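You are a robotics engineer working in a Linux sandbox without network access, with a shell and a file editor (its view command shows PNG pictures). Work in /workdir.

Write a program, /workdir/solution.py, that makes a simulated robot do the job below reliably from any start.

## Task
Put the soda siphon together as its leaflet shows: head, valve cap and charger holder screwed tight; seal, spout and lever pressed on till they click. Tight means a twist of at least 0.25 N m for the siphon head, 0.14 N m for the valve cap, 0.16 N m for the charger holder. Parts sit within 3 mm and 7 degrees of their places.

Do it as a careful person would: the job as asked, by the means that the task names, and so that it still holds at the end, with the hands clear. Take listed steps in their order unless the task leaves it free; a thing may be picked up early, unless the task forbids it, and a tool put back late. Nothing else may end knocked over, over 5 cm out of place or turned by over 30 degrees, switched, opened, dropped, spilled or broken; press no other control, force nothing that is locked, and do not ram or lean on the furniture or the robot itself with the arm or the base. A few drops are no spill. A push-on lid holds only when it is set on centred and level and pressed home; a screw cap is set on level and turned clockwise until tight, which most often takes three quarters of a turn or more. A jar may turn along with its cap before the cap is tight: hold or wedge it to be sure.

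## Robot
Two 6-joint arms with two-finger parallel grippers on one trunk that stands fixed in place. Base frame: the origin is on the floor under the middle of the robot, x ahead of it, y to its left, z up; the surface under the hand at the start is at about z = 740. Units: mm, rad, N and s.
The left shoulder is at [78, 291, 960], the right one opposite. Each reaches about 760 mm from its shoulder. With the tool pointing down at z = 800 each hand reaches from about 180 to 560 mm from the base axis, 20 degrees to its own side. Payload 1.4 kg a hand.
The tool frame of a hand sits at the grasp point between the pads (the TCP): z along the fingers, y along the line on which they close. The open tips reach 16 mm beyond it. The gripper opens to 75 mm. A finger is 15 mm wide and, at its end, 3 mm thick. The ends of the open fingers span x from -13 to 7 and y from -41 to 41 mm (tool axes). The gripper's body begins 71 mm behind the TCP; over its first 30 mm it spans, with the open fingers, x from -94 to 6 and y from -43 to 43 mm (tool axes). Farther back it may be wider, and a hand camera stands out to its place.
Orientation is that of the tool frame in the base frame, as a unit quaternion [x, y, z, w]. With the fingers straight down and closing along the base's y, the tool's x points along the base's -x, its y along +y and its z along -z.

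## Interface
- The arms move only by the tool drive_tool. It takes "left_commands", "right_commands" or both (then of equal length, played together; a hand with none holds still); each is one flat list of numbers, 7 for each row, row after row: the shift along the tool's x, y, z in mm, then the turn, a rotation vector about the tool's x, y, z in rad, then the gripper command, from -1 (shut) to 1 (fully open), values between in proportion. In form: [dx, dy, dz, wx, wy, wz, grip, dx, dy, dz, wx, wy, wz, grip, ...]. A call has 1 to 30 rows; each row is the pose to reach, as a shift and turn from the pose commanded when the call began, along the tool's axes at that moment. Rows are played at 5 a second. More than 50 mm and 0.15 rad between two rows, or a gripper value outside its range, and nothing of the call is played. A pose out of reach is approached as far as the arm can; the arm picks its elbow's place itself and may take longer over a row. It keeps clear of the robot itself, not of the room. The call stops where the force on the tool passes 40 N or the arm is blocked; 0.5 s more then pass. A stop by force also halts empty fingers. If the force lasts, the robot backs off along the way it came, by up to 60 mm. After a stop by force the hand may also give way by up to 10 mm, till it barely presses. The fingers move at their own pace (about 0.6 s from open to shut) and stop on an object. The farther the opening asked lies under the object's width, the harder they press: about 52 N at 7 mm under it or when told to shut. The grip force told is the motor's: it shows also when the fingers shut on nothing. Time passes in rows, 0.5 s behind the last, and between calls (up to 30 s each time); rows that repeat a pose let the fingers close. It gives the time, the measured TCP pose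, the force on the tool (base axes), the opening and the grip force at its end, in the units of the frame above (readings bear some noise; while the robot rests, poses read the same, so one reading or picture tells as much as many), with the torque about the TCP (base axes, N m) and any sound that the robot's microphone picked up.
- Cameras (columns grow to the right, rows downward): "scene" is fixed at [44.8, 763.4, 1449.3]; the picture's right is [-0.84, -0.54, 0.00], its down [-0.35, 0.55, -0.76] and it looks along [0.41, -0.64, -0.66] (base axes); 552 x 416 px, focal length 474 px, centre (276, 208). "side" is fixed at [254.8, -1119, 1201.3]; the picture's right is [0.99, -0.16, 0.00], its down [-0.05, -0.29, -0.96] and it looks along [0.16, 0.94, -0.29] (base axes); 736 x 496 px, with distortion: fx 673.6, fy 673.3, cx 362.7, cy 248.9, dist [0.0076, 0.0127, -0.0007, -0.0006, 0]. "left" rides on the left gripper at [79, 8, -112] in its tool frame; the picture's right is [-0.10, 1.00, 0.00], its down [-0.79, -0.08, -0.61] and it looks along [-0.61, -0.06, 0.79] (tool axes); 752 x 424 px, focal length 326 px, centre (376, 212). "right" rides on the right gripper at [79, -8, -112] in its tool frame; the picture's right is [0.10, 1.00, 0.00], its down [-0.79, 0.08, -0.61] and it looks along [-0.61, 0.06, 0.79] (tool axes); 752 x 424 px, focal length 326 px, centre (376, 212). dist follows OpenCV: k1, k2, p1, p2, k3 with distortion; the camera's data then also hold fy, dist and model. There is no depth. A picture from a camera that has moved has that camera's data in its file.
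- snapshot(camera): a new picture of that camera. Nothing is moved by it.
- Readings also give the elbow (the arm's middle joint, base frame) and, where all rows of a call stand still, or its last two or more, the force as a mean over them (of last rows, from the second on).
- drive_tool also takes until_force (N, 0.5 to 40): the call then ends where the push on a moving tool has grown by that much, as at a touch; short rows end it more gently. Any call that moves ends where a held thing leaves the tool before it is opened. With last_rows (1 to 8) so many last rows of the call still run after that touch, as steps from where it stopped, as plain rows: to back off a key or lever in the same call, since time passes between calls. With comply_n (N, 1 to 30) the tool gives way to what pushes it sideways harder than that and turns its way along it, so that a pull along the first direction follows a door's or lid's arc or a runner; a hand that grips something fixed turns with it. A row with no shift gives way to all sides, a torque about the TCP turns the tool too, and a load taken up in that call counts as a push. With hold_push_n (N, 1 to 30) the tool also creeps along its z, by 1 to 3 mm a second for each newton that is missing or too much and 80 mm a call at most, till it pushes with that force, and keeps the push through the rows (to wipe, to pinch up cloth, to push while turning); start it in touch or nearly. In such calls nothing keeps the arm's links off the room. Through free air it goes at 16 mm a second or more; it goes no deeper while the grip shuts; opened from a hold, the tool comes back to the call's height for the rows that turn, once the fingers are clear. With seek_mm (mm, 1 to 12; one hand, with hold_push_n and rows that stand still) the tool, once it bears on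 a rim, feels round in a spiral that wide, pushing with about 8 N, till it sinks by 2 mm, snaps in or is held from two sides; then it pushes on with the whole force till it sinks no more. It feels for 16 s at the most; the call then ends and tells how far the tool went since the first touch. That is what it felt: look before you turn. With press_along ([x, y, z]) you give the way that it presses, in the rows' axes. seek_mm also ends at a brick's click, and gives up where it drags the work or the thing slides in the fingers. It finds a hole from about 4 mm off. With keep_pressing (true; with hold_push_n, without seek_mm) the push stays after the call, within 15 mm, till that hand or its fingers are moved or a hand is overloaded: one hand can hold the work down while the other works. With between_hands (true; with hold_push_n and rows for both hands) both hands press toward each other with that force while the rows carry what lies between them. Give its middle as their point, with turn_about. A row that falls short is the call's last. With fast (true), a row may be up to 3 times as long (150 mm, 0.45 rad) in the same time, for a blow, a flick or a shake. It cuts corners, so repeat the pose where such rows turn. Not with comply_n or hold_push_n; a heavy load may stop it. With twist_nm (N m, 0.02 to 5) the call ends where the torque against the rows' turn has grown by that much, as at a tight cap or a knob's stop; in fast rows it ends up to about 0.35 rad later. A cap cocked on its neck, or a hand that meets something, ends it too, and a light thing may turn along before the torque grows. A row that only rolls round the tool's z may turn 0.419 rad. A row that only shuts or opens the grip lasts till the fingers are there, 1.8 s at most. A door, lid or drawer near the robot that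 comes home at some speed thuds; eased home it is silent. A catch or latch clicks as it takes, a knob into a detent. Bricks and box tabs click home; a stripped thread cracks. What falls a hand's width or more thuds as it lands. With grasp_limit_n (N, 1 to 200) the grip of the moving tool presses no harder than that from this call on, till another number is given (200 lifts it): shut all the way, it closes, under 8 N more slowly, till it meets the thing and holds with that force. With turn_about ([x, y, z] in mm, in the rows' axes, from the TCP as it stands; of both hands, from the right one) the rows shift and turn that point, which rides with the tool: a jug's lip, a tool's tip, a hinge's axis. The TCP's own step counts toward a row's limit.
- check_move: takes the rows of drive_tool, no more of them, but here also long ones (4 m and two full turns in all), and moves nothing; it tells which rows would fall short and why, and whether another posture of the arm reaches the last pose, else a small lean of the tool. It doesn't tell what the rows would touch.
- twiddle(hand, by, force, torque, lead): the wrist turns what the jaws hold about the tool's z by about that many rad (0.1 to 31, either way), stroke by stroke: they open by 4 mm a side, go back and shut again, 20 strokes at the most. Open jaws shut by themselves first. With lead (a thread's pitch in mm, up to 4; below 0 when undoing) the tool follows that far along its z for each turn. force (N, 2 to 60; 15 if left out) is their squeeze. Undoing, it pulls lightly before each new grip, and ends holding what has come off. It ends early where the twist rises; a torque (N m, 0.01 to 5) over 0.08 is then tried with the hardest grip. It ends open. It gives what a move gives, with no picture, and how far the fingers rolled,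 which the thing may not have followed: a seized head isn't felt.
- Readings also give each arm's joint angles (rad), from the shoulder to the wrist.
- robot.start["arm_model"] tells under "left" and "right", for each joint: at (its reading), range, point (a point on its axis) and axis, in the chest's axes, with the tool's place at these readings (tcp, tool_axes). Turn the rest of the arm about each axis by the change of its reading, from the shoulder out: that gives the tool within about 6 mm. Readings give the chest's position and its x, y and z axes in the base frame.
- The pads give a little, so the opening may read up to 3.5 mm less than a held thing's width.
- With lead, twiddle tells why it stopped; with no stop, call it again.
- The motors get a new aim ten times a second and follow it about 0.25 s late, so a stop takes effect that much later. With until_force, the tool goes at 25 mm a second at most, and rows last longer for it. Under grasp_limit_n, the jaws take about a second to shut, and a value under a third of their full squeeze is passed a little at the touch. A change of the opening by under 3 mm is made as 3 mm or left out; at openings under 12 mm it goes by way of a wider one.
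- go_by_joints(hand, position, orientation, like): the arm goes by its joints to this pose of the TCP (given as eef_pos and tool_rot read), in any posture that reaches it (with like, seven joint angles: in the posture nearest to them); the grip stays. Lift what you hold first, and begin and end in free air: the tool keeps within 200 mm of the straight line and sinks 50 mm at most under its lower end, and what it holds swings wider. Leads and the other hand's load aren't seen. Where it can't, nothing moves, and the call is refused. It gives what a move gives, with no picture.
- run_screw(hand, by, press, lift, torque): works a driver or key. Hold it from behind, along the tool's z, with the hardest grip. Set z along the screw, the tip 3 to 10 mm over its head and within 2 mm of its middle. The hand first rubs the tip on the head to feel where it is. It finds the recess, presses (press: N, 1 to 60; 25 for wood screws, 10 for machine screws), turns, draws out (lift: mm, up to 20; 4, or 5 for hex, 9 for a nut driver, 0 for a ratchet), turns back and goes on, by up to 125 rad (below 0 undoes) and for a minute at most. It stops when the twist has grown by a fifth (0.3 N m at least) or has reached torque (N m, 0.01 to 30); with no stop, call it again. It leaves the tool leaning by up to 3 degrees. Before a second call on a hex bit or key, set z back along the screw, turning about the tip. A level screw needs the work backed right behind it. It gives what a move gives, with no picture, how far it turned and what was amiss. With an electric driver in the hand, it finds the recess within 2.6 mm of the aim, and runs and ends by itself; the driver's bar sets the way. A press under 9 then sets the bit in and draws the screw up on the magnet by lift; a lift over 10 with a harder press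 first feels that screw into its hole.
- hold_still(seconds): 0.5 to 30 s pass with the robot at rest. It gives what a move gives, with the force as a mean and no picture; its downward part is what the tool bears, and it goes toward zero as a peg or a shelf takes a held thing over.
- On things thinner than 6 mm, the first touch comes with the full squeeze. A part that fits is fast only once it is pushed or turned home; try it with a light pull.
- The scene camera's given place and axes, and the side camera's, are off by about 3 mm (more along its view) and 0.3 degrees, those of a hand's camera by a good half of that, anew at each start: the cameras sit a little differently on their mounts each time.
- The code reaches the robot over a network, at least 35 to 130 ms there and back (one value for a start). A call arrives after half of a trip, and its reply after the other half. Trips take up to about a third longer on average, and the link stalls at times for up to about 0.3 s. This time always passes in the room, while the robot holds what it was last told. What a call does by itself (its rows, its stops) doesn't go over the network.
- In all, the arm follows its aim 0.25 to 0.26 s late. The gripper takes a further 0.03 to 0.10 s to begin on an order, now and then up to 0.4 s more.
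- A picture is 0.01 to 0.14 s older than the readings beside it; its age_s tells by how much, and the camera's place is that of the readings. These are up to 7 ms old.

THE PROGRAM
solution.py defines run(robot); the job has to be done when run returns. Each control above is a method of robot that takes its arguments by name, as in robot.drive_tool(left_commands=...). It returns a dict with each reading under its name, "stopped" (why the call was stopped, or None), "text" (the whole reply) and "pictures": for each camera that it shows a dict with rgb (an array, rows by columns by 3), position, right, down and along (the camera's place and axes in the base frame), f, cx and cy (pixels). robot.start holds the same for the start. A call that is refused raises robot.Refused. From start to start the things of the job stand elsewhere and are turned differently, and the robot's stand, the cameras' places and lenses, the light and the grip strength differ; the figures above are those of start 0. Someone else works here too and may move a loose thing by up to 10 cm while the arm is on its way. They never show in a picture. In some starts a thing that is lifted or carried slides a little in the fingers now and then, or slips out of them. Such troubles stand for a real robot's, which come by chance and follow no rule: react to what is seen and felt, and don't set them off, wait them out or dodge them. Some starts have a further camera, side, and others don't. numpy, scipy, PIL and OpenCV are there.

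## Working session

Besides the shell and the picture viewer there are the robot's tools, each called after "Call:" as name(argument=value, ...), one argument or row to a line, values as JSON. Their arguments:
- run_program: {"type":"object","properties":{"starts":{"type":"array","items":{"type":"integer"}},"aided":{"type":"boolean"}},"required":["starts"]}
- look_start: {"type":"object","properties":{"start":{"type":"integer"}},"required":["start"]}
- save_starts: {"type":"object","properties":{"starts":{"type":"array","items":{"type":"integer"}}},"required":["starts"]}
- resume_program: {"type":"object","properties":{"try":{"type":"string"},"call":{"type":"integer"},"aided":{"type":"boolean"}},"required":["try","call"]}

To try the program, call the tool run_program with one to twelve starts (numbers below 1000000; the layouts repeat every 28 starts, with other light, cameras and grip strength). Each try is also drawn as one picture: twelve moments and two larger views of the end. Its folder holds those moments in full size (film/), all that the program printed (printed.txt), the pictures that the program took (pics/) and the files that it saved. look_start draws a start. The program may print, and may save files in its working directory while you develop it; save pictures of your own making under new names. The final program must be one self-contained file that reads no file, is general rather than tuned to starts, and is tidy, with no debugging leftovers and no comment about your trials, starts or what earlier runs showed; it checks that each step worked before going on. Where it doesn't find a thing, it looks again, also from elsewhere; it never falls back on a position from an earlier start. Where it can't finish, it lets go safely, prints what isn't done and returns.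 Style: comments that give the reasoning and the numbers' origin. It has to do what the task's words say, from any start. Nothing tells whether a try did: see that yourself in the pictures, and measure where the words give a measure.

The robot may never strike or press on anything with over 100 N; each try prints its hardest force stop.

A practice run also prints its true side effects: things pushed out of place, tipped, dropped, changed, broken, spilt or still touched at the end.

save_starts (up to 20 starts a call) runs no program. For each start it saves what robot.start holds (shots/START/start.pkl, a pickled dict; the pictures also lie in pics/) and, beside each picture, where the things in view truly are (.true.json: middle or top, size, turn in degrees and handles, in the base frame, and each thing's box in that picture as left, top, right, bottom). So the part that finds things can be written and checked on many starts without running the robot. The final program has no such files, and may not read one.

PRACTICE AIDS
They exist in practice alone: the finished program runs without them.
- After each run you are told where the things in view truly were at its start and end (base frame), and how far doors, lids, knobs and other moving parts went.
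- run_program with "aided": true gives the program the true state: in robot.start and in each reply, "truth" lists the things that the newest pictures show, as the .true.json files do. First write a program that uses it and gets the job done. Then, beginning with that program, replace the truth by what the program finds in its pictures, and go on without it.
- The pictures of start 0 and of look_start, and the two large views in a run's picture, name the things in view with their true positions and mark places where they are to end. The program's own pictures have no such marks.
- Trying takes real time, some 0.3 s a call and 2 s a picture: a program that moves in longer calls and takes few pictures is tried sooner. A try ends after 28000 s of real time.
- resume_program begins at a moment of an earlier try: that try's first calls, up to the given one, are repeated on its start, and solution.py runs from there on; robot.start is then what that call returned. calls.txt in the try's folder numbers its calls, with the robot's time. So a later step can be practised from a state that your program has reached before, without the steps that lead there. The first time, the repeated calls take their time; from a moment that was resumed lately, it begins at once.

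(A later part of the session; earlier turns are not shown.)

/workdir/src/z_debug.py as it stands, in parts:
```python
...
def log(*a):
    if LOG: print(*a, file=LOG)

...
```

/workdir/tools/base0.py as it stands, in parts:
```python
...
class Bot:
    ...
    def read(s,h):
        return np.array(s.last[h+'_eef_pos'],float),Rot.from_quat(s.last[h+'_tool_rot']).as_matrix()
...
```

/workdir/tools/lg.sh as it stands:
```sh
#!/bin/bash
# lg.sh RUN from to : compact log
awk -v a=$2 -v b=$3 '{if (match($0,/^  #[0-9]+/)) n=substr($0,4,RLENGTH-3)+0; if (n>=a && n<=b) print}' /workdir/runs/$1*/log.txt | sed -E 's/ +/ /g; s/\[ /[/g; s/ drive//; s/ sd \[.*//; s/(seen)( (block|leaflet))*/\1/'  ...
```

Call:
run_program(
  starts=[2968,2969,2973,2974,2976,2979,2982,2983,2985,2999],
  aided=false,
)

```text
start 2968: the program ran to its end; ended at 2608 s after 1519 calls; force stops 0; side effects: none; picture: runs/051_start2968/film.png
truly, at the start (base frame, mm): siphon bottle middle [414.0, 175.0, 832.0], turned -50.0 degrees; neck collar middle [268.0, 306.0, 744.0], turned 5.0 degrees; level sleeve middle [406.0, 418.0, 754.0], turned 26.0 degrees; riser tube middle [625.0, 243.0, 750.0], turned 33.0 degrees; neck gasket middle [377.0, 481.0, 743.0], turned -98.0 degrees; valve piston middle [412.0, -286.0, 758.0], turned -124.0 degrees; valve spring middle [593.0, 129.0, 746.0], turned 56.0 degrees; gas charger middle [307.0, 192.0, 772.0], turned -24.0 degrees; siphon head middle [495.0, -74.0, 771.0], turned 64.0 degrees; valve cap middle [370.0, -206.0, 747.0], turned -4.0 degrees; inlet seal middle [483.0, -239.0, 745.0], turned -167.0 degrees; charger holder middle [367.0, 54.0, 756.0], turned 75.0 degrees; siphon spout middle [320.0, -51.0, 747.0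], turned -79.0 degrees; siphon lever middle [299.0, -182.0, 749.0], turned 74.0 degrees; draining block middle [526.0, 340.0, 759.0], turned -90.0 degrees
truly, at the end (base frame, mm): siphon bottle middle [412.0, 176.0, 832.0], turned -85.0 degrees; neck collar middle [412.0, 176.0, 902.0], turned -108.0 degrees; level sleeve middle [412.0, 176.0, 898.0], turned -98.0 degrees; riser tube middle [412.0, 176.0, 846.0], turned 15.0 degrees; neck gasket middle [413.0, 175.0, 934.0], turned 82.0 degrees; valve piston middle [411.0, 176.0, 969.0], turned -169.0 degrees; valve spring middle [411.0, 176.0, 965.0], turned 23.0 degrees; gas charger middle [407.0, 227.0, 983.0], turned -45.0 degrees; siphon head middle [402.0, 184.0, 942.0], turned 96.0 degrees; valve cap middle [412.0, 176.0, 971.0], turned 53.0 degrees; inlet seal middle [407.0, 227.0, 956.0], turned -145.0 degrees; charger holder middle [407.0, 227.0, 988.0], turned 5.0 degrees; siphon spout middle [418.0, 117.0, 970.0], turned 96.0 degrees; siphon lever middle [414.0, 176.0, 973.0], turned 96.0 degrees; draining block middle [526.0, 340.0, 759.0], turned -90.0 degrees; walnut fudge bar middle [426.0, 710.0, 748.0], turned 4.0 degrees
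Setback: the bottle isn't where it was.
The siphon is put together.
time 2607.9 calls 1519

start 2969: the program ran to its end; ended at 3014 s after 1718 calls; force stops 0; side effects: sf lever is still touched; picture: runs/051_start2969/film.png
truly, at the start (base frame, mm): siphon bottle middle [635.0, -179.0, 832.0], turned 83.0 degrees; neck collar middle [742.0, 85.0, 744.0], turned 178.0 degrees; level sleeve middle [508.0, -121.0, 769.0], turned -152.0 degrees; riser tube middle [402.0, 187.0, 750.0], turned -109.0 degrees; neck gasket middle [402.0, 97.0, 743.0], turned 80.0 degrees; valve piston middle [420.0, -201.0, 758.0], turned 92.0 degrees; valve spring middle [607.0, -40.0, 746.0], turned 52.0 degrees; gas charger middle [504.0, -26.0, 772.0], turned 30.0 degrees; siphon head middle [507.0, -296.0, 771.0], turned -12.0 degrees; valve cap middle [488.0, -182.0, 747.0], turned 117.0 degrees; inlet seal middle [373.0, -148.0, 745.0], turned -134.0 degrees; charger holder middle [587.0, -401.0, 756.0], turned 97.0 degrees; siphon spout middle [338.0, -243.0, 747.0], turned -103.0 degrees; siphon lever middle [354.0, -383.0, 749.0], turned 81.0 degrees; walnut fudge bar middle [476.0, 460.0, 748.0], turned 4.0 degrees; brown mailer right inner wall middle [434.0, 589.0, 741.0], turned to 0.0 degrees (shut 90.0, open 0.0)
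truly, at the end (base frame, mm): siphon bottle middle [320.0, -7.0, 833.0], turned 113.0 degrees; neck collar middle [319.0, -7.0, 903.0], turned 32.0 degrees; level sleeve middle [319.0, -6.0, 899.0], turned 139.0 degrees; riser tube middle [319.0, -6.0, 846.0], turned -21.0 degrees; neck gasket middle [321.0, -5.0, 934.0], turned 67.0 degrees; valve piston middle [320.0, -6.0, 969.0], turned 22.0 degrees; valve spring middle [320.0, -7.0, 966.0], turned 50.0 degrees; gas charger middle [370.0, -21.0, 983.0], turned -18.0 degrees; siphon head middle [332.0, 0.0, 942.0], turned -16.0 degrees; valve cap middle [320.0, -6.0, 971.0], turned 149.0 degrees; inlet seal middle [370.0, -21.0, 956.0], turned -135.0 degrees; charger holder middle [370.0, -21.0, 988.0], turned 124.0 degrees; siphon spout middle [263.0, 11.0, 970.0], turned -17.0 degrees; siphon lever middle [323.0, -10.0, 984.0], turned -12.0 degrees; walnut fudge bar middle [476.0, 460.0, 748.0], turned 4.0 degrees; brown mailer right inner wall middle [434.0, 589.0, 741.0], turned to 0.0 degrees (shut 90.0, open 0.0)
truly, parts that move: brown mailer right inner wall turns from 90 (shut) to 0 (open) degrees: 0 at the start, 0 to 0 on the way, 0 at the end
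Setback: there is no way to take the collar.
Setback: the gasket isn't where it was.
Setback: the left arm can't reach where it should.
Setback: the spout can't be fitted as it was held.
Setback: the spout can't be fitted as it was held.
Setback: the left arm can't reach where it should.
Setback: the spout can't be fitted as it was held.
Setback: the right arm can't reach where it should.
Setback: the right arm can't reach where it should.
Setback: the right arm can't reach where it should.
Setback: the right arm can't reach where it should.
Setback: the right arm can't reach where it should.
Setback: the right arm can't reach where it should.
Setback: the right arm can't reach where it should.
Setback: the right arm can't reach where it should.
Setback: the right arm can't reach where it should.
Setback: the right arm can't reach where it should.
Not done: lever
Setback: the right arm can't reach where it should.
Setback: the right arm can't reach where it should.
Setback: the right arm can't reach where it should.
Setback: the right arm can't reach where it should.
Setback: the right arm can't reach where it should.
Setback: the right arm can't reach where it should.
Setback: the right arm can't reach where it should.
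Setback: the right arm can't reach where it should.
Setback: the right arm can't reach where it should.
Setback: the right arm can't reach where it should.
Not done: taking the hands clear.
time 3013.7 calls 1718

start 2973: the program ran to its end; ended at 2675 s after 1550 calls; force stops 0; side effects: none; picture: runs/051_start2973/film.png
truly, at the start (base frame, mm): siphon bottle middle [497.0, 18.0, 832.0], turned -52.0 degrees; neck collar middle [287.0, -110.0, 744.0], turned -72.0 degrees; level sleeve middle [522.0, 326.0, 769.0], turned 156.0 degrees; riser tube middle [277.0, 89.0, 750.0], turned 174.0 degrees; neck gasket middle [445.0, 253.0, 743.0], turned 34.0 degrees; valve piston middle [598.0, -449.0, 758.0], turned -7.0 degrees; valve spring middle [519.0, -445.0, 746.0], turned -22.0 degrees; gas charger middle [331.0, 226.0, 772.0], turned 172.0 degrees; siphon head middle [621.0, -276.0, 771.0], turned 83.0 degrees; valve cap middle [361.0, -357.0, 747.0], turned -2.0 degrees; inlet seal middle [352.0, -35.0, 745.0], turned -65.0 degrees; charger holder middle [438.0, -355.0, 756.0], turned 125.0 degrees; siphon spout middle [371.0, -265.0, 747.0], turned -71.0 degrees; siphon lever middle [288.0, -244.0, 749.0], turned 108.0 degrees; draining block middle [522.0, 221.0, 759.0], turned -96.0 degrees; walnut fudge bar middle [426.0, 560.0, 748.0], turned 4.0 degrees
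truly, at the end (base frame, mm): siphon bottle middle [379.0, 101.0, 832.0], turned -124.0 degrees; neck collar middle [379.0, 100.0, 902.0], turned -72.0 degrees; level sleeve middle [378.0, 101.0, 898.0], turned 16.0 degrees; riser tube middle [379.0, 101.0, 846.0], turned 147.0 degrees; neck gasket middle [379.0, 101.0, 934.0], turned 68.0 degrees; valve piston middle [379.0, 101.0, 969.0], turned 6.0 degrees; valve spring middle [378.0, 101.0, 965.0], turned -73.0 degrees; gas charger middle [403.0, 147.0, 983.0], turned 131.0 degrees; siphon head middle [375.0, 113.0, 942.0], turned 62.0 degrees; valve cap middle [379.0, 101.0, 971.0], turned -72.0 degrees; inlet seal middle [403.0, 147.0, 956.0], turned -94.0 degrees; charger holder middle [403.0, 147.0, 988.0], turned 92.0 degrees; siphon spout middle [351.0, 49.0, 970.0], turned 60.0 degrees; siphon lever middle [381.0, 100.0, 973.0], turned 62.0 degrees; walnut fudge bar middle [426.0, 560.0, 748.0], turned 4.0 degrees; draining block middle [522.0, 221.0, 759.0], turned -96.0 degrees
truly, parts that move: brown mailer right inner wall turns from 90 (shut) to 0 (open) degrees: 0 at the start, 0 to 0 on the way, 0 at the end
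The siphon is put together.
time 2674.8 calls 1550

start 2974: the program ran to its end; ended at 2873 s after 1478 calls; force stops 0; side effects: sf seal on the floor; picture: runs/051_start2974/film.png
truly, at the start (base frame, mm): siphon bottle middle [680.0, 222.0, 832.0], turned 76.0 degrees; neck collar middle [365.0, 308.0, 744.0], turned 157.0 degrees; level sleeve middle [476.0, 94.0, 769.0], turned -118.0 degrees; riser tube middle [480.0, 321.0, 750.0], turned 162.0 degrees; neck gasket middle [603.0, 373.0, 743.0], turned 35.0 degrees; valve piston middle [416.0, 115.0, 758.0], turned 71.0 degrees; valve spring middle [404.0, -38.0, 746.0], turned -11.0 degrees; gas charger middle [520.0, -50.0, 772.0], turned -9.0 degrees; siphon head middle [617.0, -202.0, 771.0], turned 107.0 degrees; valve cap middle [339.0, 20.0, 747.0], turned -1.0 degrees; inlet seal middle [647.0, 72.0, 745.0], turned 137.0 degrees; charger holder middle [525.0, -323.0, 756.0], turned 167.0 degrees; siphon spout middle [472.0, -126.0, 747.0], turned -100.0 degrees; siphon lever middle [402.0, -257.0, 749.0], turned 68.0 degrees; draining block middle [576.0, 240.0, 759.0], turned -90.0 degrees
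truly, at the end (base frame, mm): siphon bottle middle [335.0, -123.0, 832.0], turned -32.0 degrees; neck collar middle [335.0, -123.0, 902.0], turned 150.0 degrees; level sleeve middle [335.0, -123.0, 898.0], turned -108.0 degrees; riser tube middle [334.0, -123.0, 846.0], turned -169.0 degrees; neck gasket middle [334.0, -122.0, 934.0], turned 144.0 degrees; valve piston middle [335.0, -123.0, 969.0], turned 63.0 degrees; valve spring middle [335.0, -123.0, 965.0], turned 6.0 degrees; gas charger middle [520.0, -50.0, 772.0], turned -9.0 degrees; siphon head middle [334.0, -110.0, 942.0], turned 51.0 degrees; valve cap middle [335.0, -123.0, 970.0], turned 31.0 degrees; inlet seal middle [-251.0, 455.0, 9.0], turned -62.0 degrees; charger holder middle [525.0, -323.0, 756.0], turned 167.0 degrees; siphon spout middle [298.0, -169.0, 969.0], turned 50.0 degrees; siphon lever middle [402.0, -257.0, 749.0], turned 68.0 degrees; walnut fudge bar middle [476.0, 610.0, 748.0], turned 4.0 degrees; draining block middle [576.0, 240.0, 759.0], turned -90.0 degrees
Setback: the bottle isn't where it was.
Setback: the bottle isn't where it was.
Setback: the bottle isn't where it was.
Setback: the bottle isn't where it was.
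Setback: the bottle isn't where it was.
Setback: the seal can't be fitted as it was held.
Setback: the right arm was stopped.
Setback: the seal has yet to be found.
Setback: the seal has yet to be found.
Setback: the seal has yet to be found.
Setback: the seal has yet to be found.
Setback: the seal has yet to be found.
Setback: the seal has yet to be found.
Setback: the seal has yet to be found.
Setback: the seal has yet to be found.
Not done: seal, charger, holder, lever
time 2872.8 calls 1478

start 2976: the program ran to its end; ended at 2917 s after 1568 calls; force stops 0; side effects: none; picture: runs/051_start2976/film.png
truly, at the start (base frame, mm): siphon bottle middle [659.0, 134.0, 832.0], turned 110.0 degrees; neck collar middle [560.0, 85.0, 744.0], turned 50.0 degrees; level sleeve middle [577.0, -157.0, 769.0], turned 28.0 degrees; riser tube middle [665.0, -119.0, 750.0], turned -125.0 degrees; neck gasket middle [463.0, -137.0, 743.0], turned 51.0 degrees; valve piston middle [230.0, -365.0, 758.0], turned -103.0 degrees; valve spring middle [322.0, -273.0, 746.0], turned 75.0 degrees; gas charger middle [511.0, 34.0, 772.0], turned -83.0 degrees; siphon head middle [596.0, -257.0, 771.0], turned -145.0 degrees; valve cap middle [410.0, -356.0, 747.0], turned 65.0 degrees; inlet seal middle [511.0, -83.0, 745.0], turned 119.0 degrees; charger holder middle [347.0, -65.0, 756.0], turned 141.0 degrees; siphon spout middle [412.0, -8.0, 747.0], turned -139.0 degrees; siphon lever middle [213.0, -184.0, 749.0], turned 52.0 degrees
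truly, at the end (base frame, mm): siphon bottle middle [298.0, -181.0, 832.0], turned 7.0 degrees; neck collar middle [298.0, -181.0, 902.0], turned 0.0 degrees; level sleeve middle [298.0, -182.0, 898.0], turned 75.0 degrees; riser tube middle [298.0, -183.0, 846.0], turned -53.0 degrees; neck gasket middle [298.0, -182.0, 934.0], turned -135.0 degrees; valve piston middle [298.0, -182.0, 969.0], turned -151.0 degrees; valve spring middle [297.0, -182.0, 965.0], turned 48.0 degrees; gas charger middle [279.0, -230.0, 983.0], turned -2.0 degrees; siphon head middle [303.0, -193.0, 942.0], turned -111.0 degrees; valve cap middle [298.0, -181.0, 971.0], turned 85.0 degrees; inlet seal middle [279.0, -230.0, 956.0], turned -135.0 degrees; charger holder middle [279.0, -230.0, 988.0], turned 118.0 degrees; siphon spout middle [319.0, -126.0, 970.0], turned -110.0 degrees; siphon lever middle [213.0, -184.0, 749.0], turned 52.0 degrees
Setback: the bottle isn't where it was.
Setback: there is no way to take the lever.
Setback: the lever is out of reach.
Setback: the lever is out of reach.
Setback: the lever is out of reach.
Setback: the lever is out of reach.
Setback: the lever is out of reach.
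Setback: the lever is out of reach.
Setback: the lever is out of reach.
Setback: the lever is out of reach.
Setback: the lever is out of reach.
Not done: lever
time 2917.3 calls 1568

start 2979: the program ran to its end; ended at 1795 s after 631 calls; force stops 0; side effects: none; picture: runs/051_start2979/film.png
truly, at the start (base frame, mm): siphon bottle middle [630.0, -14.0, 832.0], turned -177.0 degrees; neck collar middle [503.0, 120.0, 744.0], turned -23.0 degrees; level sleeve middle [449.0, 227.0, 754.0], turned 113.0 degrees; riser tube middle [492.0, 62.0, 750.0], turned 86.0 degrees; neck gasket middle [501.0, 246.0, 743.0], turned 21.0 degrees; valve piston middle [744.0, 58.0, 758.0], turned -97.0 degrees; valve spring middle [405.0, -388.0, 746.0], turned -15.0 degrees; gas charger middle [607.0, 210.0, 772.0], turned 85.0 degrees; siphon head middle [679.0, -168.0, 771.0], turned -152.0 degrees; valve cap middle [552.0, -411.0, 747.0], turned 5.0 degrees; inlet seal middle [627.0, -423.0, 745.0], turned -47.0 degrees; charger holder middle [577.0, -279.0, 756.0], turned 129.0 degrees; siphon spout middle [534.0, -146.0, 747.0], turned -123.0 degrees; siphon lever middle [445.0, -203.0, 749.0], turned 63.0 degrees
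truly, at the end (base frame, mm): siphon bottle middle [448.0, -58.0, 832.0], turned 134.0 degrees; neck collar middle [448.0, -59.0, 902.0], turned 96.0 degrees; level sleeve middle [449.0, -58.0, 898.0], turned -86.0 degrees; riser tube middle [449.0, -58.0, 846.0], turned 128.0 degrees; neck gasket middle [449.0, -58.0, 937.0], turned 58.0 degrees; valve piston middle [744.0, 58.0, 758.0], turned -97.0 degrees; valve spring middle [405.0, -388.0, 746.0], turned -15.0 degrees; gas charger middle [607.0, 210.0, 772.0], turned 85.0 degrees; siphon head middle [769.0, -280.0, 770.0], turned -85.0 degrees; valve cap middle [552.0, -411.0, 747.0], turned 5.0 degrees; inlet seal middle [627.0, -423.0, 745.0], turned -47.0 degrees; charger holder middle [577.0, -279.0, 756.0], turned 129.0 degrees; siphon spout middle [534.0, -146.0, 747.0], turned -123.0 degrees; siphon lever middle [445.0, -203.0, 749.0], turned 63.0 degrees; walnut fudge bar middle [576.0, 560.0, 748.0], turned 4.0 degrees; brown mailer right inner wall middle [534.0, 689.0, 741.0], turned to 0.0 degrees (shut 90.0, open 0.0)
truly, parts that move: brown mailer right inner wall turns from 90 (shut) to 0 (open) degrees: 0 at the start, 0 to 0 on the way, 0 at the end
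Setback: the sleeve isn't where it was.
Setback: the left arm was stopped.
Setback: the right arm was stopped.
Setback: the head has yet to be found.
Setback: the head has yet to be found.
Setback: the head has yet to be found.
Setback: the head has yet to be found.
Setback: the head has yet to be found.
Setback: the head has yet to be found.
Setback: the head has yet to be found.
Setback: the head has yet to be found.
Setback: the head has yet to be found.
Not done: head, piston, spring, cap, spout, seal, charger, holder, lever
time 1795.4 calls 631

start 2982: the program ran to its end; ended at 2674 s after 1473 calls; force stops 0; side effects: none; picture: runs/051_start2982/film.png
truly, at the start (base frame, mm): siphon bottle middle [524.0, 27.0, 832.0], turned 177.0 degrees; neck collar middle [266.0, 54.0, 744.0], turned 100.0 degrees; level sleeve middle [327.0, 254.0, 769.0], turned -139.0 degrees; riser tube middle [418.0, 202.0, 750.0], turned 179.0 degrees; neck gasket middle [348.0, 182.0, 743.0], turned -85.0 degrees; valve piston middle [603.0, 27.0, 758.0], turned 156.0 degrees; valve spring middle [437.0, 14.0, 746.0], turned 3.0 degrees; gas charger middle [362.0, 151.0, 751.0], turned 7.0 degrees; siphon head middle [520.0, -111.0, 771.0], turned -84.0 degrees; valve cap middle [607.0, -93.0, 747.0], turned -106.0 degrees; inlet seal middle [327.0, -2.0, 745.0], turned 0.0 degrees; charger holder middle [477.0, -335.0, 756.0], turned 94.0 degrees; siphon spout middle [309.0, -124.0, 747.0], turned -95.0 degrees; siphon lever middle [315.0, -241.0, 749.0], turned 82.0 degrees; draining block middle [526.0, 240.0, 759.0], turned -90.0 degrees
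truly, at the end (base frame, mm): siphon bottle middle [368.0, 55.0, 832.0], turned -120.0 degrees; neck collar middle [368.0, 54.0, 902.0], turned 172.0 degrees; level sleeve middle [368.0, 54.0, 898.0], turned -24.0 degrees; riser tube middle [367.0, 54.0, 846.0], turned -20.0 degrees; neck gasket middle [367.0, 54.0, 934.0], turned -169.0 degrees; valve piston middle [368.0, 54.0, 969.0], turned -155.0 degrees; valve spring middle [368.0, 54.0, 965.0], turned 94.0 degrees; gas charger middle [386.0, 103.0, 983.0], turned 134.0 degrees; siphon head middle [363.0, 67.0, 942.0], turned 69.0 degrees; valve cap middle [368.0, 55.0, 971.0], turned 2.0 degrees; inlet seal middle [386.0, 103.0, 956.0], turned -45.0 degrees; charger holder middle [386.0, 103.0, 988.0], turned 179.0 degrees; siphon spout middle [346.0, 0.0, 970.0], turned 68.0 degrees; siphon lever middle [370.0, 54.0, 973.0], turned 69.0 degrees; walnut fudge bar middle [426.0, 610.0, 748.0], turned 4.0 degrees; draining block middle [526.0, 240.0, 759.0], turned -90.0 degrees
Setback: the charger isn't where it was.
Setback: the left arm was stopped.
Setback: the charger isn't on its seat.
The siphon is put together.
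time 2674.3 calls 1473

start 2983: the program ran to its end; ended at 2643 s after 1582 calls; force stops 0; side effects: sf spring on the floor; picture: runs/051_start2983/film.png
truly, at the start (base frame, mm): siphon bottle middle [577.0, 164.0, 832.0], turned 42.0 degrees; neck collar middle [374.0, 511.0, 744.0], turned -135.0 degrees; level sleeve middle [674.0, 346.0, 769.0], turned 62.0 degrees; riser tube middle [391.0, 85.0, 750.0], turned -110.0 degrees; neck gasket middle [288.0, 177.0, 743.0], turned 6.0 degrees; valve piston middle [306.0, 306.0, 758.0], turned -24.0 degrees; valve spring middle [401.0, 267.0, 746.0], turned 61.0 degrees; gas charger middle [608.0, 340.0, 772.0], turned -55.0 degrees; siphon head middle [592.0, -219.0, 771.0], turned 82.0 degrees; valve cap middle [414.0, -259.0, 747.0], turned 129.0 degrees; inlet seal middle [453.0, -63.0, 745.0], turned 33.0 degrees; charger holder middle [551.0, -51.0, 756.0], turned -35.0 degrees; siphon spout middle [319.0, -12.0, 747.0], turned -65.0 degrees; siphon lever middle [287.0, -158.0, 749.0], turned 116.0 degrees; draining block middle [526.0, 340.0, 759.0], turned -90.0 degrees
truly, at the end (base frame, mm): siphon bottle middle [400.0, 172.0, 832.0], turned -27.0 degrees; neck collar middle [401.0, 171.0, 902.0], turned 125.0 degrees; level sleeve middle [400.0, 172.0, 898.0], turned -31.0 degrees; riser tube middle [400.0, 172.0, 846.0], turned 172.0 degrees; neck gasket middle [399.0, 172.0, 934.0], turned 42.0 degrees; valve piston middle [401.0, 172.0, 969.0], turned -80.0 degrees; valve spring middle [210.0, 139.0, 6.0], turned 67.0 degrees; gas charger middle [386.0, 222.0, 983.0], turned -111.0 degrees; siphon head middle [389.0, 179.0, 942.0], turned 106.0 degrees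; valve cap middle [400.0, 172.0, 970.0], turned -144.0 degrees; inlet seal middle [386.0, 222.0, 956.0], turned 35.0 degrees; charger holder middle [386.0, 222.0, 987.0], turned 15.0 degrees; siphon spout middle [416.0, 115.0, 969.0], turned 106.0 degrees; siphon lever middle [402.0, 173.0, 973.0], turned 107.0 degrees; draining block middle [526.0, 340.0, 759.0], turned -90.0 degrees; walnut fudge bar middle [426.0, 710.0, 748.0], turned 4.0 degrees
Setback: the left arm was stopped.
The siphon is put together.
time 2643.4 calls 1582

start 2985: the program ran to its end; ended at 2323 s after 1336 calls; force stops 0; side effects: none; picture: runs/051_start2985/film.png
truly, at the start (base frame, mm): siphon bottle middle [498.0, 81.0, 832.0], turned 15.0 degrees; neck collar middle [344.0, 177.0, 744.0], turned 17.0 degrees; level sleeve middle [631.0, 413.0, 769.0], turned 24.0 degrees; riser tube middle [587.0, 40.0, 750.0], turned -52.0 degrees; neck gasket middle [419.0, -79.0, 743.0], turned -120.0 degrees; valve spring middle [466.0, 159.0, 746.0], turned -75.0 degrees; gas charger middle [373.0, 258.0, 772.0], turned -22.0 degrees; siphon head middle [581.0, -105.0, 771.0], turned 152.0 degrees; valve cap middle [447.0, -22.0, 747.0], turned -85.0 degrees; inlet seal middle [473.0, -154.0, 745.0], turned 40.0 degrees; charger holder middle [458.0, -241.0, 756.0], turned 131.0 degrees; siphon spout middle [361.0, -71.0, 747.0], turned -91.0 degrees; siphon lever middle [334.0, -269.0, 749.0], turned 105.0 degrees; draining block middle [526.0, 290.0, 759.0], turned -90.0 degrees
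truly, at the end (base frame, mm): siphon bottle middle [309.0, 35.0, 832.0], turned -105.0 degrees; neck collar middle [309.0, 35.0, 902.0], turned -94.0 degrees; level sleeve middle [310.0, 36.0, 898.0], turned -149.0 degrees; riser tube middle [310.0, 35.0, 846.0], turned 100.0 degrees; neck gasket middle [311.0, 35.0, 934.0], turned -78.0 degrees; valve spring middle [310.0, 35.0, 965.0], turned -124.0 degrees; gas charger middle [307.0, 87.0, 983.0], turned -131.0 degrees; siphon head middle [300.0, 44.0, 942.0], turned 93.0 degrees; valve cap middle [309.0, 35.0, 971.0], turned 176.0 degrees; inlet seal middle [307.0, 87.0, 956.0], turned 3.0 degrees; charger holder middle [307.0, 87.0, 988.0], turned 163.0 degrees; siphon spout middle [312.0, -24.0, 970.0], turned 92.0 degrees; siphon lever middle [311.0, 36.0, 973.0], turned 94.0 degrees; draining block middle [526.0, 290.0, 759.0], turned -90.0 degrees
The siphon is put together.
time 2322.9 calls 1336

start 2999: the program ran to its end; ended at 2783 s after 1591 calls; force stops 0; side effects: none; picture: runs/051_start2999/film.png
truly, at the start (base frame, mm): siphon bottle middle [605.0, 203.0, 832.0], turned 122.0 degrees; neck collar middle [450.0, 470.0, 744.0], turned 38.0 degrees; level sleeve middle [373.0, 455.0, 769.0], turned 174.0 degrees; riser tube middle [426.0, 222.0, 750.0], turned -44.0 degrees; neck gasket middle [667.0, 449.0, 743.0], turned 153.0 degrees; valve piston middle [700.0, 101.0, 758.0], turned -125.0 degrees; valve spring middle [317.0, 50.0, 746.0], turned 180.0 degrees; gas charger middle [317.0, 111.0, 772.0], turned 67.0 degrees; siphon head middle [472.0, 85.0, 771.0], turned 66.0 degrees; valve cap middle [506.0, -65.0, 747.0], turned 46.0 degrees; inlet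 seal middle [306.0, 194.0, 745.0], turned 24.0 degrees; charger holder middle [663.0, -96.0, 756.0], turned 49.0 degrees; siphon spout middle [375.0, 5.0, 747.0], turned -75.0 degrees; siphon lever middle [418.0, -119.0, 749.0], turned 104.0 degrees; draining block middle [576.0, 390.0, 759.0], turned -90.0 degrees
truly, at the end (base frame, mm): siphon bottle middle [345.0, 277.0, 832.0], turned -87.0 degrees; neck collar middle [346.0, 277.0, 902.0], turned 96.0 degrees; level sleeve middle [345.0, 277.0, 898.0], turned -157.0 degrees; riser tube middle [345.0, 278.0, 846.0], turned -131.0 degrees; neck gasket middle [345.0, 277.0, 934.0], turned -132.0 degrees; valve spring middle [345.0, 277.0, 965.0], turned -30.0 degrees; gas charger middle [331.0, 328.0, 983.0], turned 141.0 degrees; siphon head middle [334.0, 284.0, 942.0], turned 105.0 degrees; valve cap middle [345.0, 277.0, 970.0], turned -179.0 degrees; inlet seal middle [332.0, 328.0, 956.0], turned 116.0 degrees; charger holder middle [332.0, 328.0, 987.0], turned -130.0 degrees; siphon spout middle [360.0, 220.0, 969.0], turned 104.0 degrees; siphon lever middle [347.0, 278.0, 973.0], turned 105.0 degrees; draining block middle [576.0, 390.0, 759.0], turned -90.0 degrees
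truly, parts that move: brown mailer right inner wall turns from 90 (shut) to 0 (open) degrees: 0 at the start, 0 to 0 on the way, 0 at the end
Setback: something is in the way at the bottle.
Setback: the spring isn't where it was.
Setback: the seal has turned in the fingers.
The siphon is put together.
time 2783.3 calls 1591
```

```bash
cd /workdir; ls runs | tail -11
for r in 2974 2979 2983 2982; do echo == $r; grep -n "stopped" runs/051_start$r/log.txt | grep -v twist_nm | sed -E 's/ +/ /g' | cut -c1-420; done
```

```text
050_start2971
051_start2968
051_start2969
051_start2973
051_start2974
051_start2976
051_start2979
051_start2982
051_start2983
051_start2985
051_start2999
== 2974
1458: #1216 2131.6 drive r n12 [ -68.61 67.91 -226.88 -0.66 -0.2 -0.18 -1. ] -> [344.1, 64.8, 1026.8] F [-0.6, -0.2, -1.3] M [-0.01, -0.04, -0.03] w 0.0 11.8 ['heard: thud, thud', 'stopped in row 12 (right hand): the held thing left the tool; the commanded pose is now the measured one']
1459:!! carry the right arm was stopped
1460:!! mount the right arm was stopped
== 2979
270: #220 441.9 drive l n17 [ 37.57 234.17 -22.92 -0.44 0.12 -1.11 -1. ] -> [549.2, 266.6, 830.5] F [2.3, -0.6, 0.5] M [0.0, 0.04, -0.01] w 0.4 0.1 ['stopped in row 16 (left hand): the held thing left the tool; the commanded pose is now the measured one']
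271:!! set_down the left arm was stopped
272:!! mount the left arm was stopped
435: #348 655.7 drive r n5 [-44.41 -2.49 -70.26 0. 0. 0. -1. ] -> [659.2, -164.1, 904.7] F [3.1, 2.1, -0.4] M [-0.05, 0.03, -0.02] w 0.0 44.5 ['heard: thud', 'stopped in row 5 (right hand): the held thing left the tool; the commanded pose is now the measured one']
436:!! carry the right arm was stopped
437:!! mount the right arm was stopped
== 2983
1286: #1113 1825.0 drive l n6 [ -7.57 1.25 -23.95 0. -0. -0. -1. ] -> [452.9, -60.7, 782.9] F [2.9, -2.2, 0.0] M [0.01, -0.03, 0.0] w 0.0 3.8 ['stopped in row 4 (left hand): the held thing left the tool; the commanded pose is now the measured one']
1287:!! pick the left arm was stopped
1288:!! mount the left arm was stopped
== 2982
1219: #1031 1822.4 drive l n6 [-15.79 0.01 -19.61 -0. 0. 0. -1. ] -> [374.5, 141.8, 780.2] F [-0.7, -0.2, 0.3] M [-0.01, -0.01, 0.03] w 0.0 44.9 ['stopped in row 6 (left hand): the held thing left the tool; the commanded pose is now the measured one']
1220:!! pick the left arm was stopped
1221:!! mount the left arm was stopped
```

```bash
cd /workdir; tools/lg.sh 051_start2974 1188 1222 190
```

```text
 #1188 look l seen SEAL | seal rel [279.33 152.42 -186.15 -0.28 -0.06]
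>> carry seal
>> set_down seal
 #1189 2064.9 l n6 [-38.37 1.72 -116.1 0. 0. 0. -1. ] -> [600.4, 91.0, 899.0] F [5.5, -2.6, -0.1] M [-0.01, -0.08, 0.05] w 15.0 8.0 
 #1190 2069.3 l n19 [174.43 -176.5 -1.48 0.77 -0.01 0.91 -1. ] -> [395.9, 9.9, 785.0] F [0.8, -0.2, -0.9] M [0.0, 0.0, 0.0] w 15.0 8.0 
 #1191 look l seen hol SEAL | seal rel [27.91 87.96 -183.07 0.77 -0.83]
 #1192 2071.6 l n6 [11.93 1.18 19.44 -0.01 -0.01 0.01 -1. ] -> [397.4, 7.1, 765.4] F [-0.8, 0.2, 2.4] M [0.05, 0.03, 0.01] w 15.0 7.6 
 #1193 2073.6 l n7 [5.04 -0.14 6.2 0. 0. 0. -1. ] -> [396.9, 6.8, 759.0] F [-0.8, 1.1, 6.0] M [0.06, 0.02, 0.01] w 15.0 7.3 
 #1194 2075.4 l n3 [0. 0. 0. 0. 0. 0. -0.12] -> [397.3, 6.9, 759.4] F [-0.7, 0.6, 1.9] M [0.03, -0.01, 0.03] w 33.1 0.1 
 #1195 2077.0 l n5 [0.94 0.04 -44.87 0. 0. -0. -0.12] -> [401.7, 35.0, 787.7] F [2.8, 0.0, -1.3] M [0.05, -0.02, 0.05] w 33.1 0.0 
 #1196 look l seen hol SEAL lev 
!! carry the seal can't be fitted as it was held
!! mount the seal can't be fitted as it was held
>> back_off
 #1197 2082.0 l n17 [112.17 -6.24 -266.63 -0.51 0.25 -1.09 -0.12] -> [430.4, 290.3, 921.0] F [-0.3, -0.5, -3.7] M [0.04, -0.06, -0.02] w 33.1 0.1 
 #1198 2085.8 l n16 [129.47 50.75 -169.13 -0.42 0.08 -0.94 -0.12] -> [303.8, 430.9, 1030.1] F [1.7, 0.6, 1.1] M [0.03, -0.04, -0.02] w 33.1 0.0 
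>> recover
CHECKPOINT 1198_mount_seal 1198
>> mount seal
>> orient seal
>> pick seal
 #1199 2098.2 r n3 [0. 0. 0. 0. 0. 0. 1.] -> [306.0, -433.7, 1034.9] F [2.6, -1.5, 2.0] M [-0.01, -0.01, -0.04] w 75.0 0.1 
 #1200 2105.2 r n22 [141.3 401.23 -44.94 -0.31 -0.14 -0.81 1. ] -> [348.9, -9.0, 1016.2] F [1.6, 0.8, 1.1] M [-0.02, 0.03, 0.01] w 75.0 0.3 
 #1201 2107.2 r n7 [82.93 90.66 65.06 -0.21 0.22 0.06 1. ] -> [270.6, 48.8, 921.8] F [1.5, 3.5, 1.4] M [-0.05, -0.03, 0.0] w 75.0 0.1 
 #1202 2109.4 r n8 [-61.56 -106.2 103.07 0.21 -0.22 -0.06 1. ] -> [373.0, 5.3, 814.3] F [-0.3, -0.4, 2.2] M [-0.01, 0.03, -0.01] w 75.0 0.0 
 #1203 2110.4 r n2 [-1.23 -6.28 2.64 0.01 -0. -0.01 1. ] -> [377.2, -0.4, 811.7] F [-0.9, -0.4, 0.8] M [0.02, 0.06, -0.03] w 75.0 0.1 
 #1204 look r seen SEAL 
 #1205 2112.3 r n3 [0. 0. 0. 0. 0. 0. -0.12] -> [378.2, 0.3, 812.1] F [-2.2, -2.5, 0.6] M [0.03, -0.01, 0.01] w 33.0 0.1 
 #1206 2113.7 r n4 [0.92 -0.85 26.75 -0.01 -0. 0. -0.12] -> [387.2, -0.0, 786.8] F [-3.6, -1.8, 0.9] M [0.02, 0.0, -0.03] w 33.0 0.0 
 #1207 look r seen SEAL 
 #1208 2115.8 r n5 [-0.4 3.28 18.01 -0.01 -0. 0. -0.12] -> [394.5, 4.0, 770.6] F [-1.9, -1.5, 2.1] M [-0.03, 0.0, -0.06] w 33.0 0.1 
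 #1209 2117.4 r n5 [0.82 1.52 -0.03 0. 0. 0. -0.12] -> [393.4, 6.1, 769.7] F [-3.1, -3.2, 1.4] M [-0.04, 0.01, -0.02] w 33.0 0.0 
 #1210 2119.0 r n5 [0.45 -0.32 -0.62 0. 0. 0. -0.12] -> [391.4, 4.9, 769.9] F [-2.0, -3.0, 1.2] M [-0.08, 0.04, -0.01] w 33.0 0.1 
 #1211 2120.6 r n5 [-1.15 -0.18 0.25 0. 0. 0. -0.12] -> [392.2, 4.3, 770.9] F [-2.7, -2.5, 1.3] M [-0.03, -0.01, -0.05] w 33.0 0.1 
 #1212 2122.2 r n5 [-0.51 0.55 0.81 0. 0. 0. -0.12] -> [393.1, 6.2, 770.1] F [-2.3, -2.2, 1.1] M [-0.03, 0.02, 0.01] w 33.0 0.1 
 #1213 2124.5 r n3 [0. 0. 0. 0. 0. 0. -1.] {'grasp_limit_n': 4} -> [394.3, 7.7, 770.2] F [-2.1, -3.3, 0.4] M [0.0, 0.0, -0.01] w 15.8 5.5 
 #1214 2126.3 r n6 [-9.8 -0.91 -23.09 -0. -0. 0. -1. ] -> [394.5, 7.9, 792.9] F [0.1, 0.0, -2.1] M [0.01, -0.01, 0.01] w 15.8 5.3 
 #1215 look r seen SEAL | seal rel [31.09 83.05 -184.48 -0.86 0.29]
>> carry seal
 #1216 2131.6 r n12 [-68.61 67.91 -226.88 -0.66 -0.2 -0.18 -1. ] -> [344.1, 64.8, 1026.8] F [-0.6, -0.2, -1.3] M [-0.01, -0.04, -0.03] w 0.0 11.8 ['heard: thud, thud', 'stopped in row 12 (ri
!! carry the right arm was stopped
!! mount the right arm was stopped
>> back_off
 #1217 2132.8 r n3 [0. 0. 0. 0. 0. 0. -1.] -> [344.2, 64.8, 1026.9] F [-0.1, -1.0, -1.2] M [0.01, 0.0, 0.0] w 0.0 11.9 ['heard: thud']
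 #1218 2136.2 r n13 [69.93 -219.45 -200.33 0.63 -0.03 0.48 -1. ] -> [427.4, -227.9, 1023.3] F [4.8, 1.0, 2.3] M [0.01, -0.02, -0.03] w 0.0 11.7 
 #1219 2139.4 r n13 [106.98 -182.83 -110.85 0.46 0.15 0.45 -1. ] -> [301.7, -433.6, 1034.5] F [0.6, -0.1, -0.1] M [0.01, -0.02, -0.04] w 0.0 11.5 
>> recover
>> seek seal
>> inspect seal
 #1220 2141.3 l n3 [0. 0. 0. 0. 0. 0. 1.] -> [303.5, 430.7, 1030.5] F [-1.2, -1.2, 0.5] M [-0.01, 0.0, -0.02] w 74.7 0.1 
 #1221 2145.8 l n19 [24.71 -188.96 100.7 0.32 0.04 1.35 1. ] -> [392.0, 271.3, 920.2] F [-2.4, 0.5, 0.5] M [0.0, 0.01, 0.05] w 74.7 0.0 
 #1222 2150.0 l n18 [-96. -144.85 124.19 0.27 -0.07 1.12 1. ] -> [354.7, 87.4, 814.6] F [-3.0, 2.1, 1.2] M [0.05, -0.01, 0.01] w 74.7 0.1 
```

```bash
cd /workdir; tools/lg.sh 051_start2979 330 356 190
```

```text
 #330 look r seen col GASKET BOTTLE pis | gasket rel [0.39 -0.45 2.33 0.84 -1.22]
>> release gasket
 #331 622.5 l n3 [0. 0. 0. 0. 0. 0. 0.28] -> [447.3, -61.1, 954.6] F [5.1, -3.9, 0.9] M [-0.01, 0.04, 0.0] w 48.0 0.0 
 #332 623.9 l n4 [-0.01 1.78 -34.67 -0. 0. 0. 0.28] -> [436.6, -50.2, 985.1] F [4.3, -4.0, 1.6] M [-0.04, -0.01, -0.04] w 48.0 0.1 
>> sits gasket
 #333 look l seen hea col GASKET hol BOTTLE lev pis 
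 #334 look r seen col GASKET BOTTLE pis 
<< sits True False
<< release gasket [0.2 -0.6 2.4 0.4 -1.5] yaw 75.5 {}
CHECKPOINT 334_mount_head 334
>> mount head
>> orient head
>> pick head
 #335 629.3 l n14 [170.15 238.36 -122.53 -0.29 0.18 -0.6 0.28] -> [452.7, 264.7, 1021.9] F [6.0, -0.6, 3.4] M [-0.02, -0.03, 0.04] w 48.0 0.1 
 #336 632.6 l n14 [156.47 152.86 -58.24 -0.18 0.17 -0.56 0.28] -> [302.2, 435.4, 1030.6] F [3.2, 1.6, 2.4] M [0.02, 0.01, -0.01] w 48.0 0.0 
 #337 637.1 r n18 [-182.88 -100.7 63.29 0.65 -0.49 -0.69 1. ] -> [645.2, -164.4, 825.4] F [-1.4, -0.1, 1.0] M [0.02, 0.03, 0.03] w 74.8 0.0 
 #338 638.1 r n2 [0.72 -3.2 0.22 0.01 0. -0.01 1. ] -> [647.7, -167.3, 825.4] F [-4.4, -1.3, 1.2] M [0.05, 0.0, 0.02] w 74.8 0.0 
 #339 look r seen HEAD blo pis 
 #340 642.1 r n3 [0. 0. 0. 0. 0. 0. -0.03] -> [647.4, -167.6, 824.1] F [1.4, 0.3, 0.0] M [-0.02, 0.03, 0.01] w 36.7 0.0 
 #341 643.5 r n4 [-0.17 0.33 25.8 -0. 0. 0. -0.03] -> [666.5, -161.6, 808.7] F [-5.9, -1.3, 0.7] M [0.02, 0.02, 0.06] w 36.7 0.0 
 #342 look r seen HEAD pis 
 #343 646.4 r n5 [0.74 1.67 18.31 -0. 0.01 0.01 -0.03] -> [678.2, -156.6, 795.5] F [-6.8, -1.9, 1.0] M [-0.06, -0.04, 0.02] w 36.7 0.2 
 #344 647.8 r n3 [0. 0. 0. 0. 0. 0. -1.] {'grasp_limit_n': 200} -> [679.1, -157.3, 795.5] F [-7.6, -1.2, 0.9] M [-0.01, -0.07, -0.03] w 21.8 58.4 
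 #345 649.6 r n6 [-18.78 -1.26 -16.57 -0. -0. -0. -1. ] -> [675.3, -157.4, 812.1] F [0.0, -1.1, -3.7] M [-0.02, -0.01, 0.03] w 21.8 57.3 
 #346 651.1 r n5 [-7.04 -1.43 -2.52 0. 0. 0. -1. ] -> [679.6, -157.4, 825.5] F [-6.5, -1.4, 0.0] M [-0.02, -0.07, -0.03] w 21.8 57.7 
 #347 look r seen HEAD pis | head rel [232.48 -99.12 -141.91 1.15 0.21]
>> carry head
 #348 655.7 r n5 [-44.41 -2.49 -70.26 0. 0. 0. -1. ] -> [659.2, -164.1, 904.7] F [3.1, 2.1, -0.4] M [-0.05, 0.03, -0.02] w 0.0 44.5 ['heard: thud', 'stopped in row 5 (right hand): the held t
!! carry the right arm was stopped
!! mount the right arm was stopped
>> back_off
 #349 656.9 r n3 [0. 0. 0. 0. 0. 0. -1.] -> [659.1, -164.2, 904.6] F [2.7, 1.2, 0.2] M [-0.01, 0.08, -0.04] w 0.0 44.5 
 #350 662.0 r n22 [193.03 -129.25 -391.84 0.41 0.62 0.72 -1. ] -> [308.4, -426.2, 1027.4] F [0.5, 0.9, -0.7] M [0.04, -0.03, 0.03] w 0.0 44.6 
>> recover
>> seek head
>> inspect head
 #351 663.6 r n3 [0. 0. 0. 0. 0. 0. 1.] -> [307.6, -426.3, 1027.2] F [0.8, 0.3, 0.2] M [0.0, 0.01, -0.01] w 74.8 0.1 
 #352 666.9 r n13 [-138.9 156.19 79.93 0.25 -0.27 -0.82 1. ] -> [511.8, -354.9, 973.6] F [-6.8, -1.0, -1.7] M [0.09, 0.06, -0.04] w 74.8 0.1 
 #353 669.9 r n12 [-140.27 145.08 20.8 0.24 -0.23 -0.51 1. ] -> [608.3, -184.9, 923.0] F [-5.5, -3.2, 0.2] M [0.06, 0.04, -0.01] w 74.8 0.1 
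 #354 look r seen SPOUT 
 #355 675.4 r n19 [-38.59 -10.77 -43.03 -0.17 -0.09 1.35 1. ] -> [608.3, -142.2, 962.1] F [5.6, 3.0, -0.7] M [0.0, -0.03, -0.01] w 74.8 0.1 
 #356 679.8 r n19 [-74.03 35.25 -58.85 -0.15 0.12 1.24 1. ] -> [624.3, -115.3, 1059.4] F [-2.1, -0.7, -1.4] M [0.0, -0.04, 0.0] w 74.8 0.0 
```

View /workdir/runs/051_start2979/film.png

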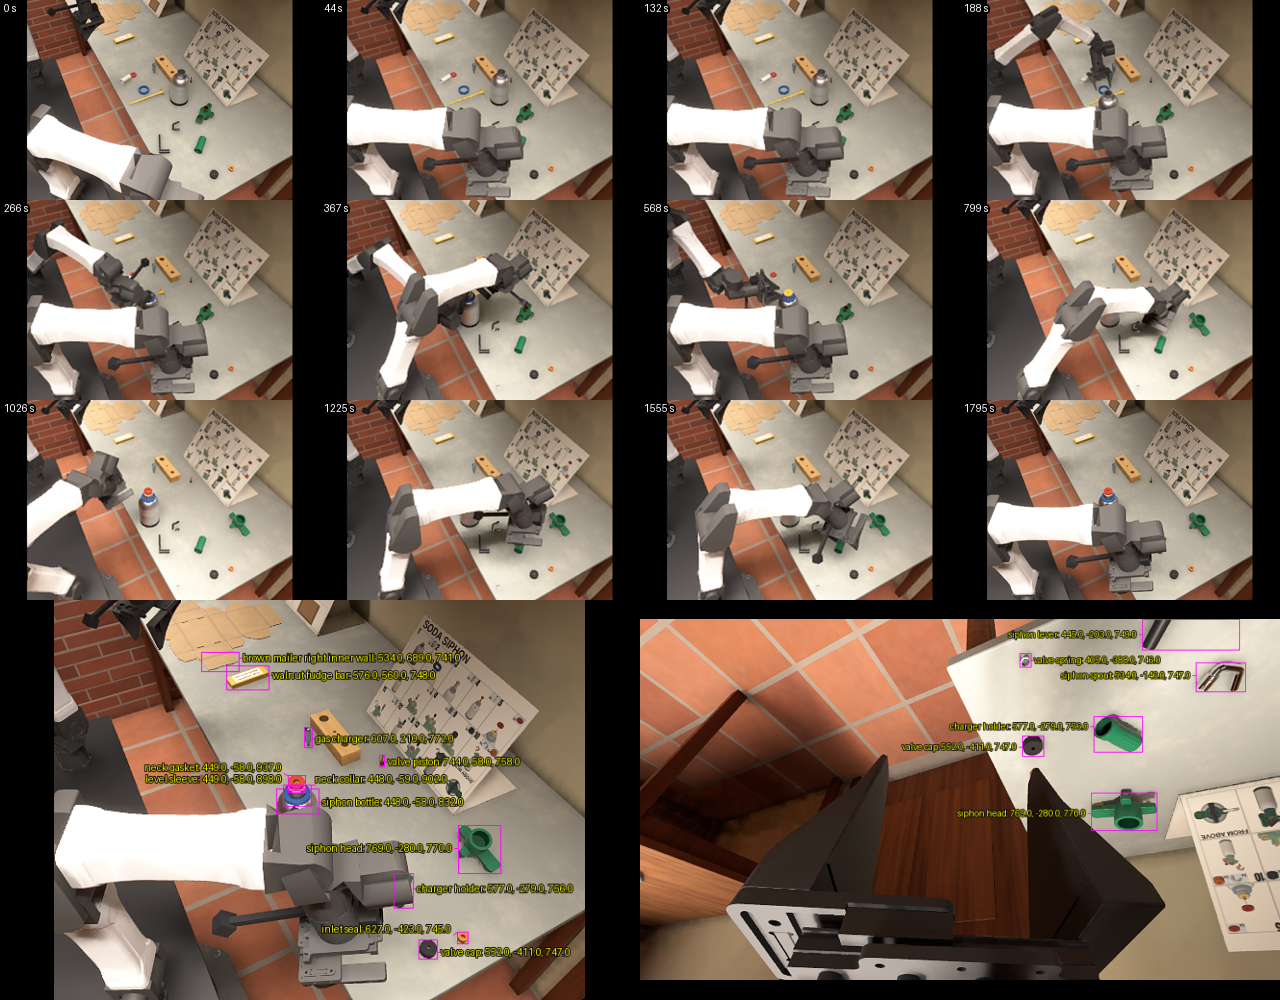

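```bash
cd /workdir; tools/lg.sh 051_start2979 356 400 150 | grep -v " n[0-9]" | head -40; cat tools/grid.py; ls runs/051_start2979/cp*
```

```text
 #358 look r seen SPOUT 
>> survey
 #363 look l seen col gas blo 
 #365 look l seen col gas blo sea cap lev pis 
 #367 look l seen blo pis 
 #369 look l seen col pis 
 #372 look l seen blo pis 
 #375 look l seen 
 #378 look r seen col gas blo hol cap lev pis 
 #380 look r seen sea pis 
 #382 look r seen col gas hol sea cap lev pis 
 #384 look r seen hol sea cap lev 
!! seek the head is nowhere to be seen
CHECKPOINT 385_mount_head 385
>> mount head
!! mount the head has yet to be found
>> back_off
>> recover
>> seek head
>> inspect head
 #387 look r seen HOLDER SPOUT 
 #390 look r seen blo HOLDER pis SPOUT 
>> survey
 #394 look l seen col 
 #396 look l seen col gas blo sea cap lev pis 
 #398 look l seen col gas blo hol sea pis 
 #400 look l seen blo pis 
import sys,glob,os
from PIL import Image, ImageDraw
run=glob.glob(f'/workdir/runs/{sys.argv[1]}*')[0]; ns=[int(n) for n in sys.argv[2:]]
W=Image.new('RGB',(1504,424*((len(ns)+1)//2)))
for k,n in enumerate(ns):
    im=Image.open(f'{run}/o{n:04d}.jpg').resize((752,424)); ImageDraw.Draw(im).text((5,5),str(n),fill=(255,255,0)); W.paste(im,(k%2*752,k//2*424))
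if os.path.exists('/workdir/view/a.png'): os.remove('/workdir/view/a.png')
W.save('/workdir/view/a.png')
runs/051_start2979/cp_122_mount_sleeve.pkl
runs/051_start2979/cp_136_mount_sleeve.pkl
runs/051_start2979/cp_153_insert_sleeve.pkl
runs/051_start2979/cp_200_mount_riser.pkl
runs/051_start2979/cp_228_mount_riser.pkl
runs/051_start2979/cp_248_insert_riser.pkl
runs/051_start2979/cp_297_mount_gasket.pkl
runs/051_start2979/cp_316_insert_gasket.pkl
runs/051_start2979/cp_334_mount_head.pkl
runs/051_start2979/cp_385_mount_head.pkl
runs/051_start2979/cp_39_move_bottle_.pkl
runs/051_start2979/cp_412_mount_head.pkl
runs/051_start2979/cp_442_mount_head.pkl
runs/051_start2979/cp_478_mount_head.pkl
runs/051_start2979/cp_504_mount_head.pkl
runs/051_start2979/cp_536_mount_head.pkl
runs/051_start2979/cp_568_mount_head.pkl
runs/051_start2979/cp_595_mount_head.pkl
runs/051_start2979/cp_60_mount_collar.pkl
runs/051_start2979/cp_629_mount_head.pkl
runs/051_start2979/cp_85_insert_collar.pkl
```

```bash
cd /workdir; cat > tools/drops.py <<'E'
# which parts left the fingers, and whether the job got past that part afterwards
import re,sys,glob
for f in sorted(sum([glob.glob(f'/workdir/runs/{r}*/log.txt') for r in sys.argv[1:]],[])):
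    L=open(f).read().split('\n'); part=step=''
    for i,l in enumerate(L):
        if l.startswith('>> ') and l.split()[1] in('pick','carry','set_down','insert'): step,part=l.split()[1:3]
        if 'left the tool' in l:
            later=[x.split()[2] for x in L[i:] if x.startswith('>> mount')]
            print(f.split('/')[-2],l.split()[0],step,part,'thud' if 'thud' in l else '','recovered' if set(later)-{part} or (part=='lever' and '<< push None True' in L[i:]) else 'NOT')
E
python tools/drops.py 04 051
```

```text
042_start2825 #420 set_down head thud NOT
047_start2926 #49 set_down bottle  recovered
047_start2928 #353 pick head  recovered
048_start2944 #165 carry sleeve  recovered
048_start2945 #1292 insert seal  NOT
048_start2946 #47 set_down bottle  NOT
051_start2974 #1216 carry seal thud NOT
051_start2979 #220 set_down riser  recovered
051_start2979 #348 carry head thud NOT
051_start2982 #1031 pick charger  recovered
051_start2983 #1113 pick seal  recovered
```

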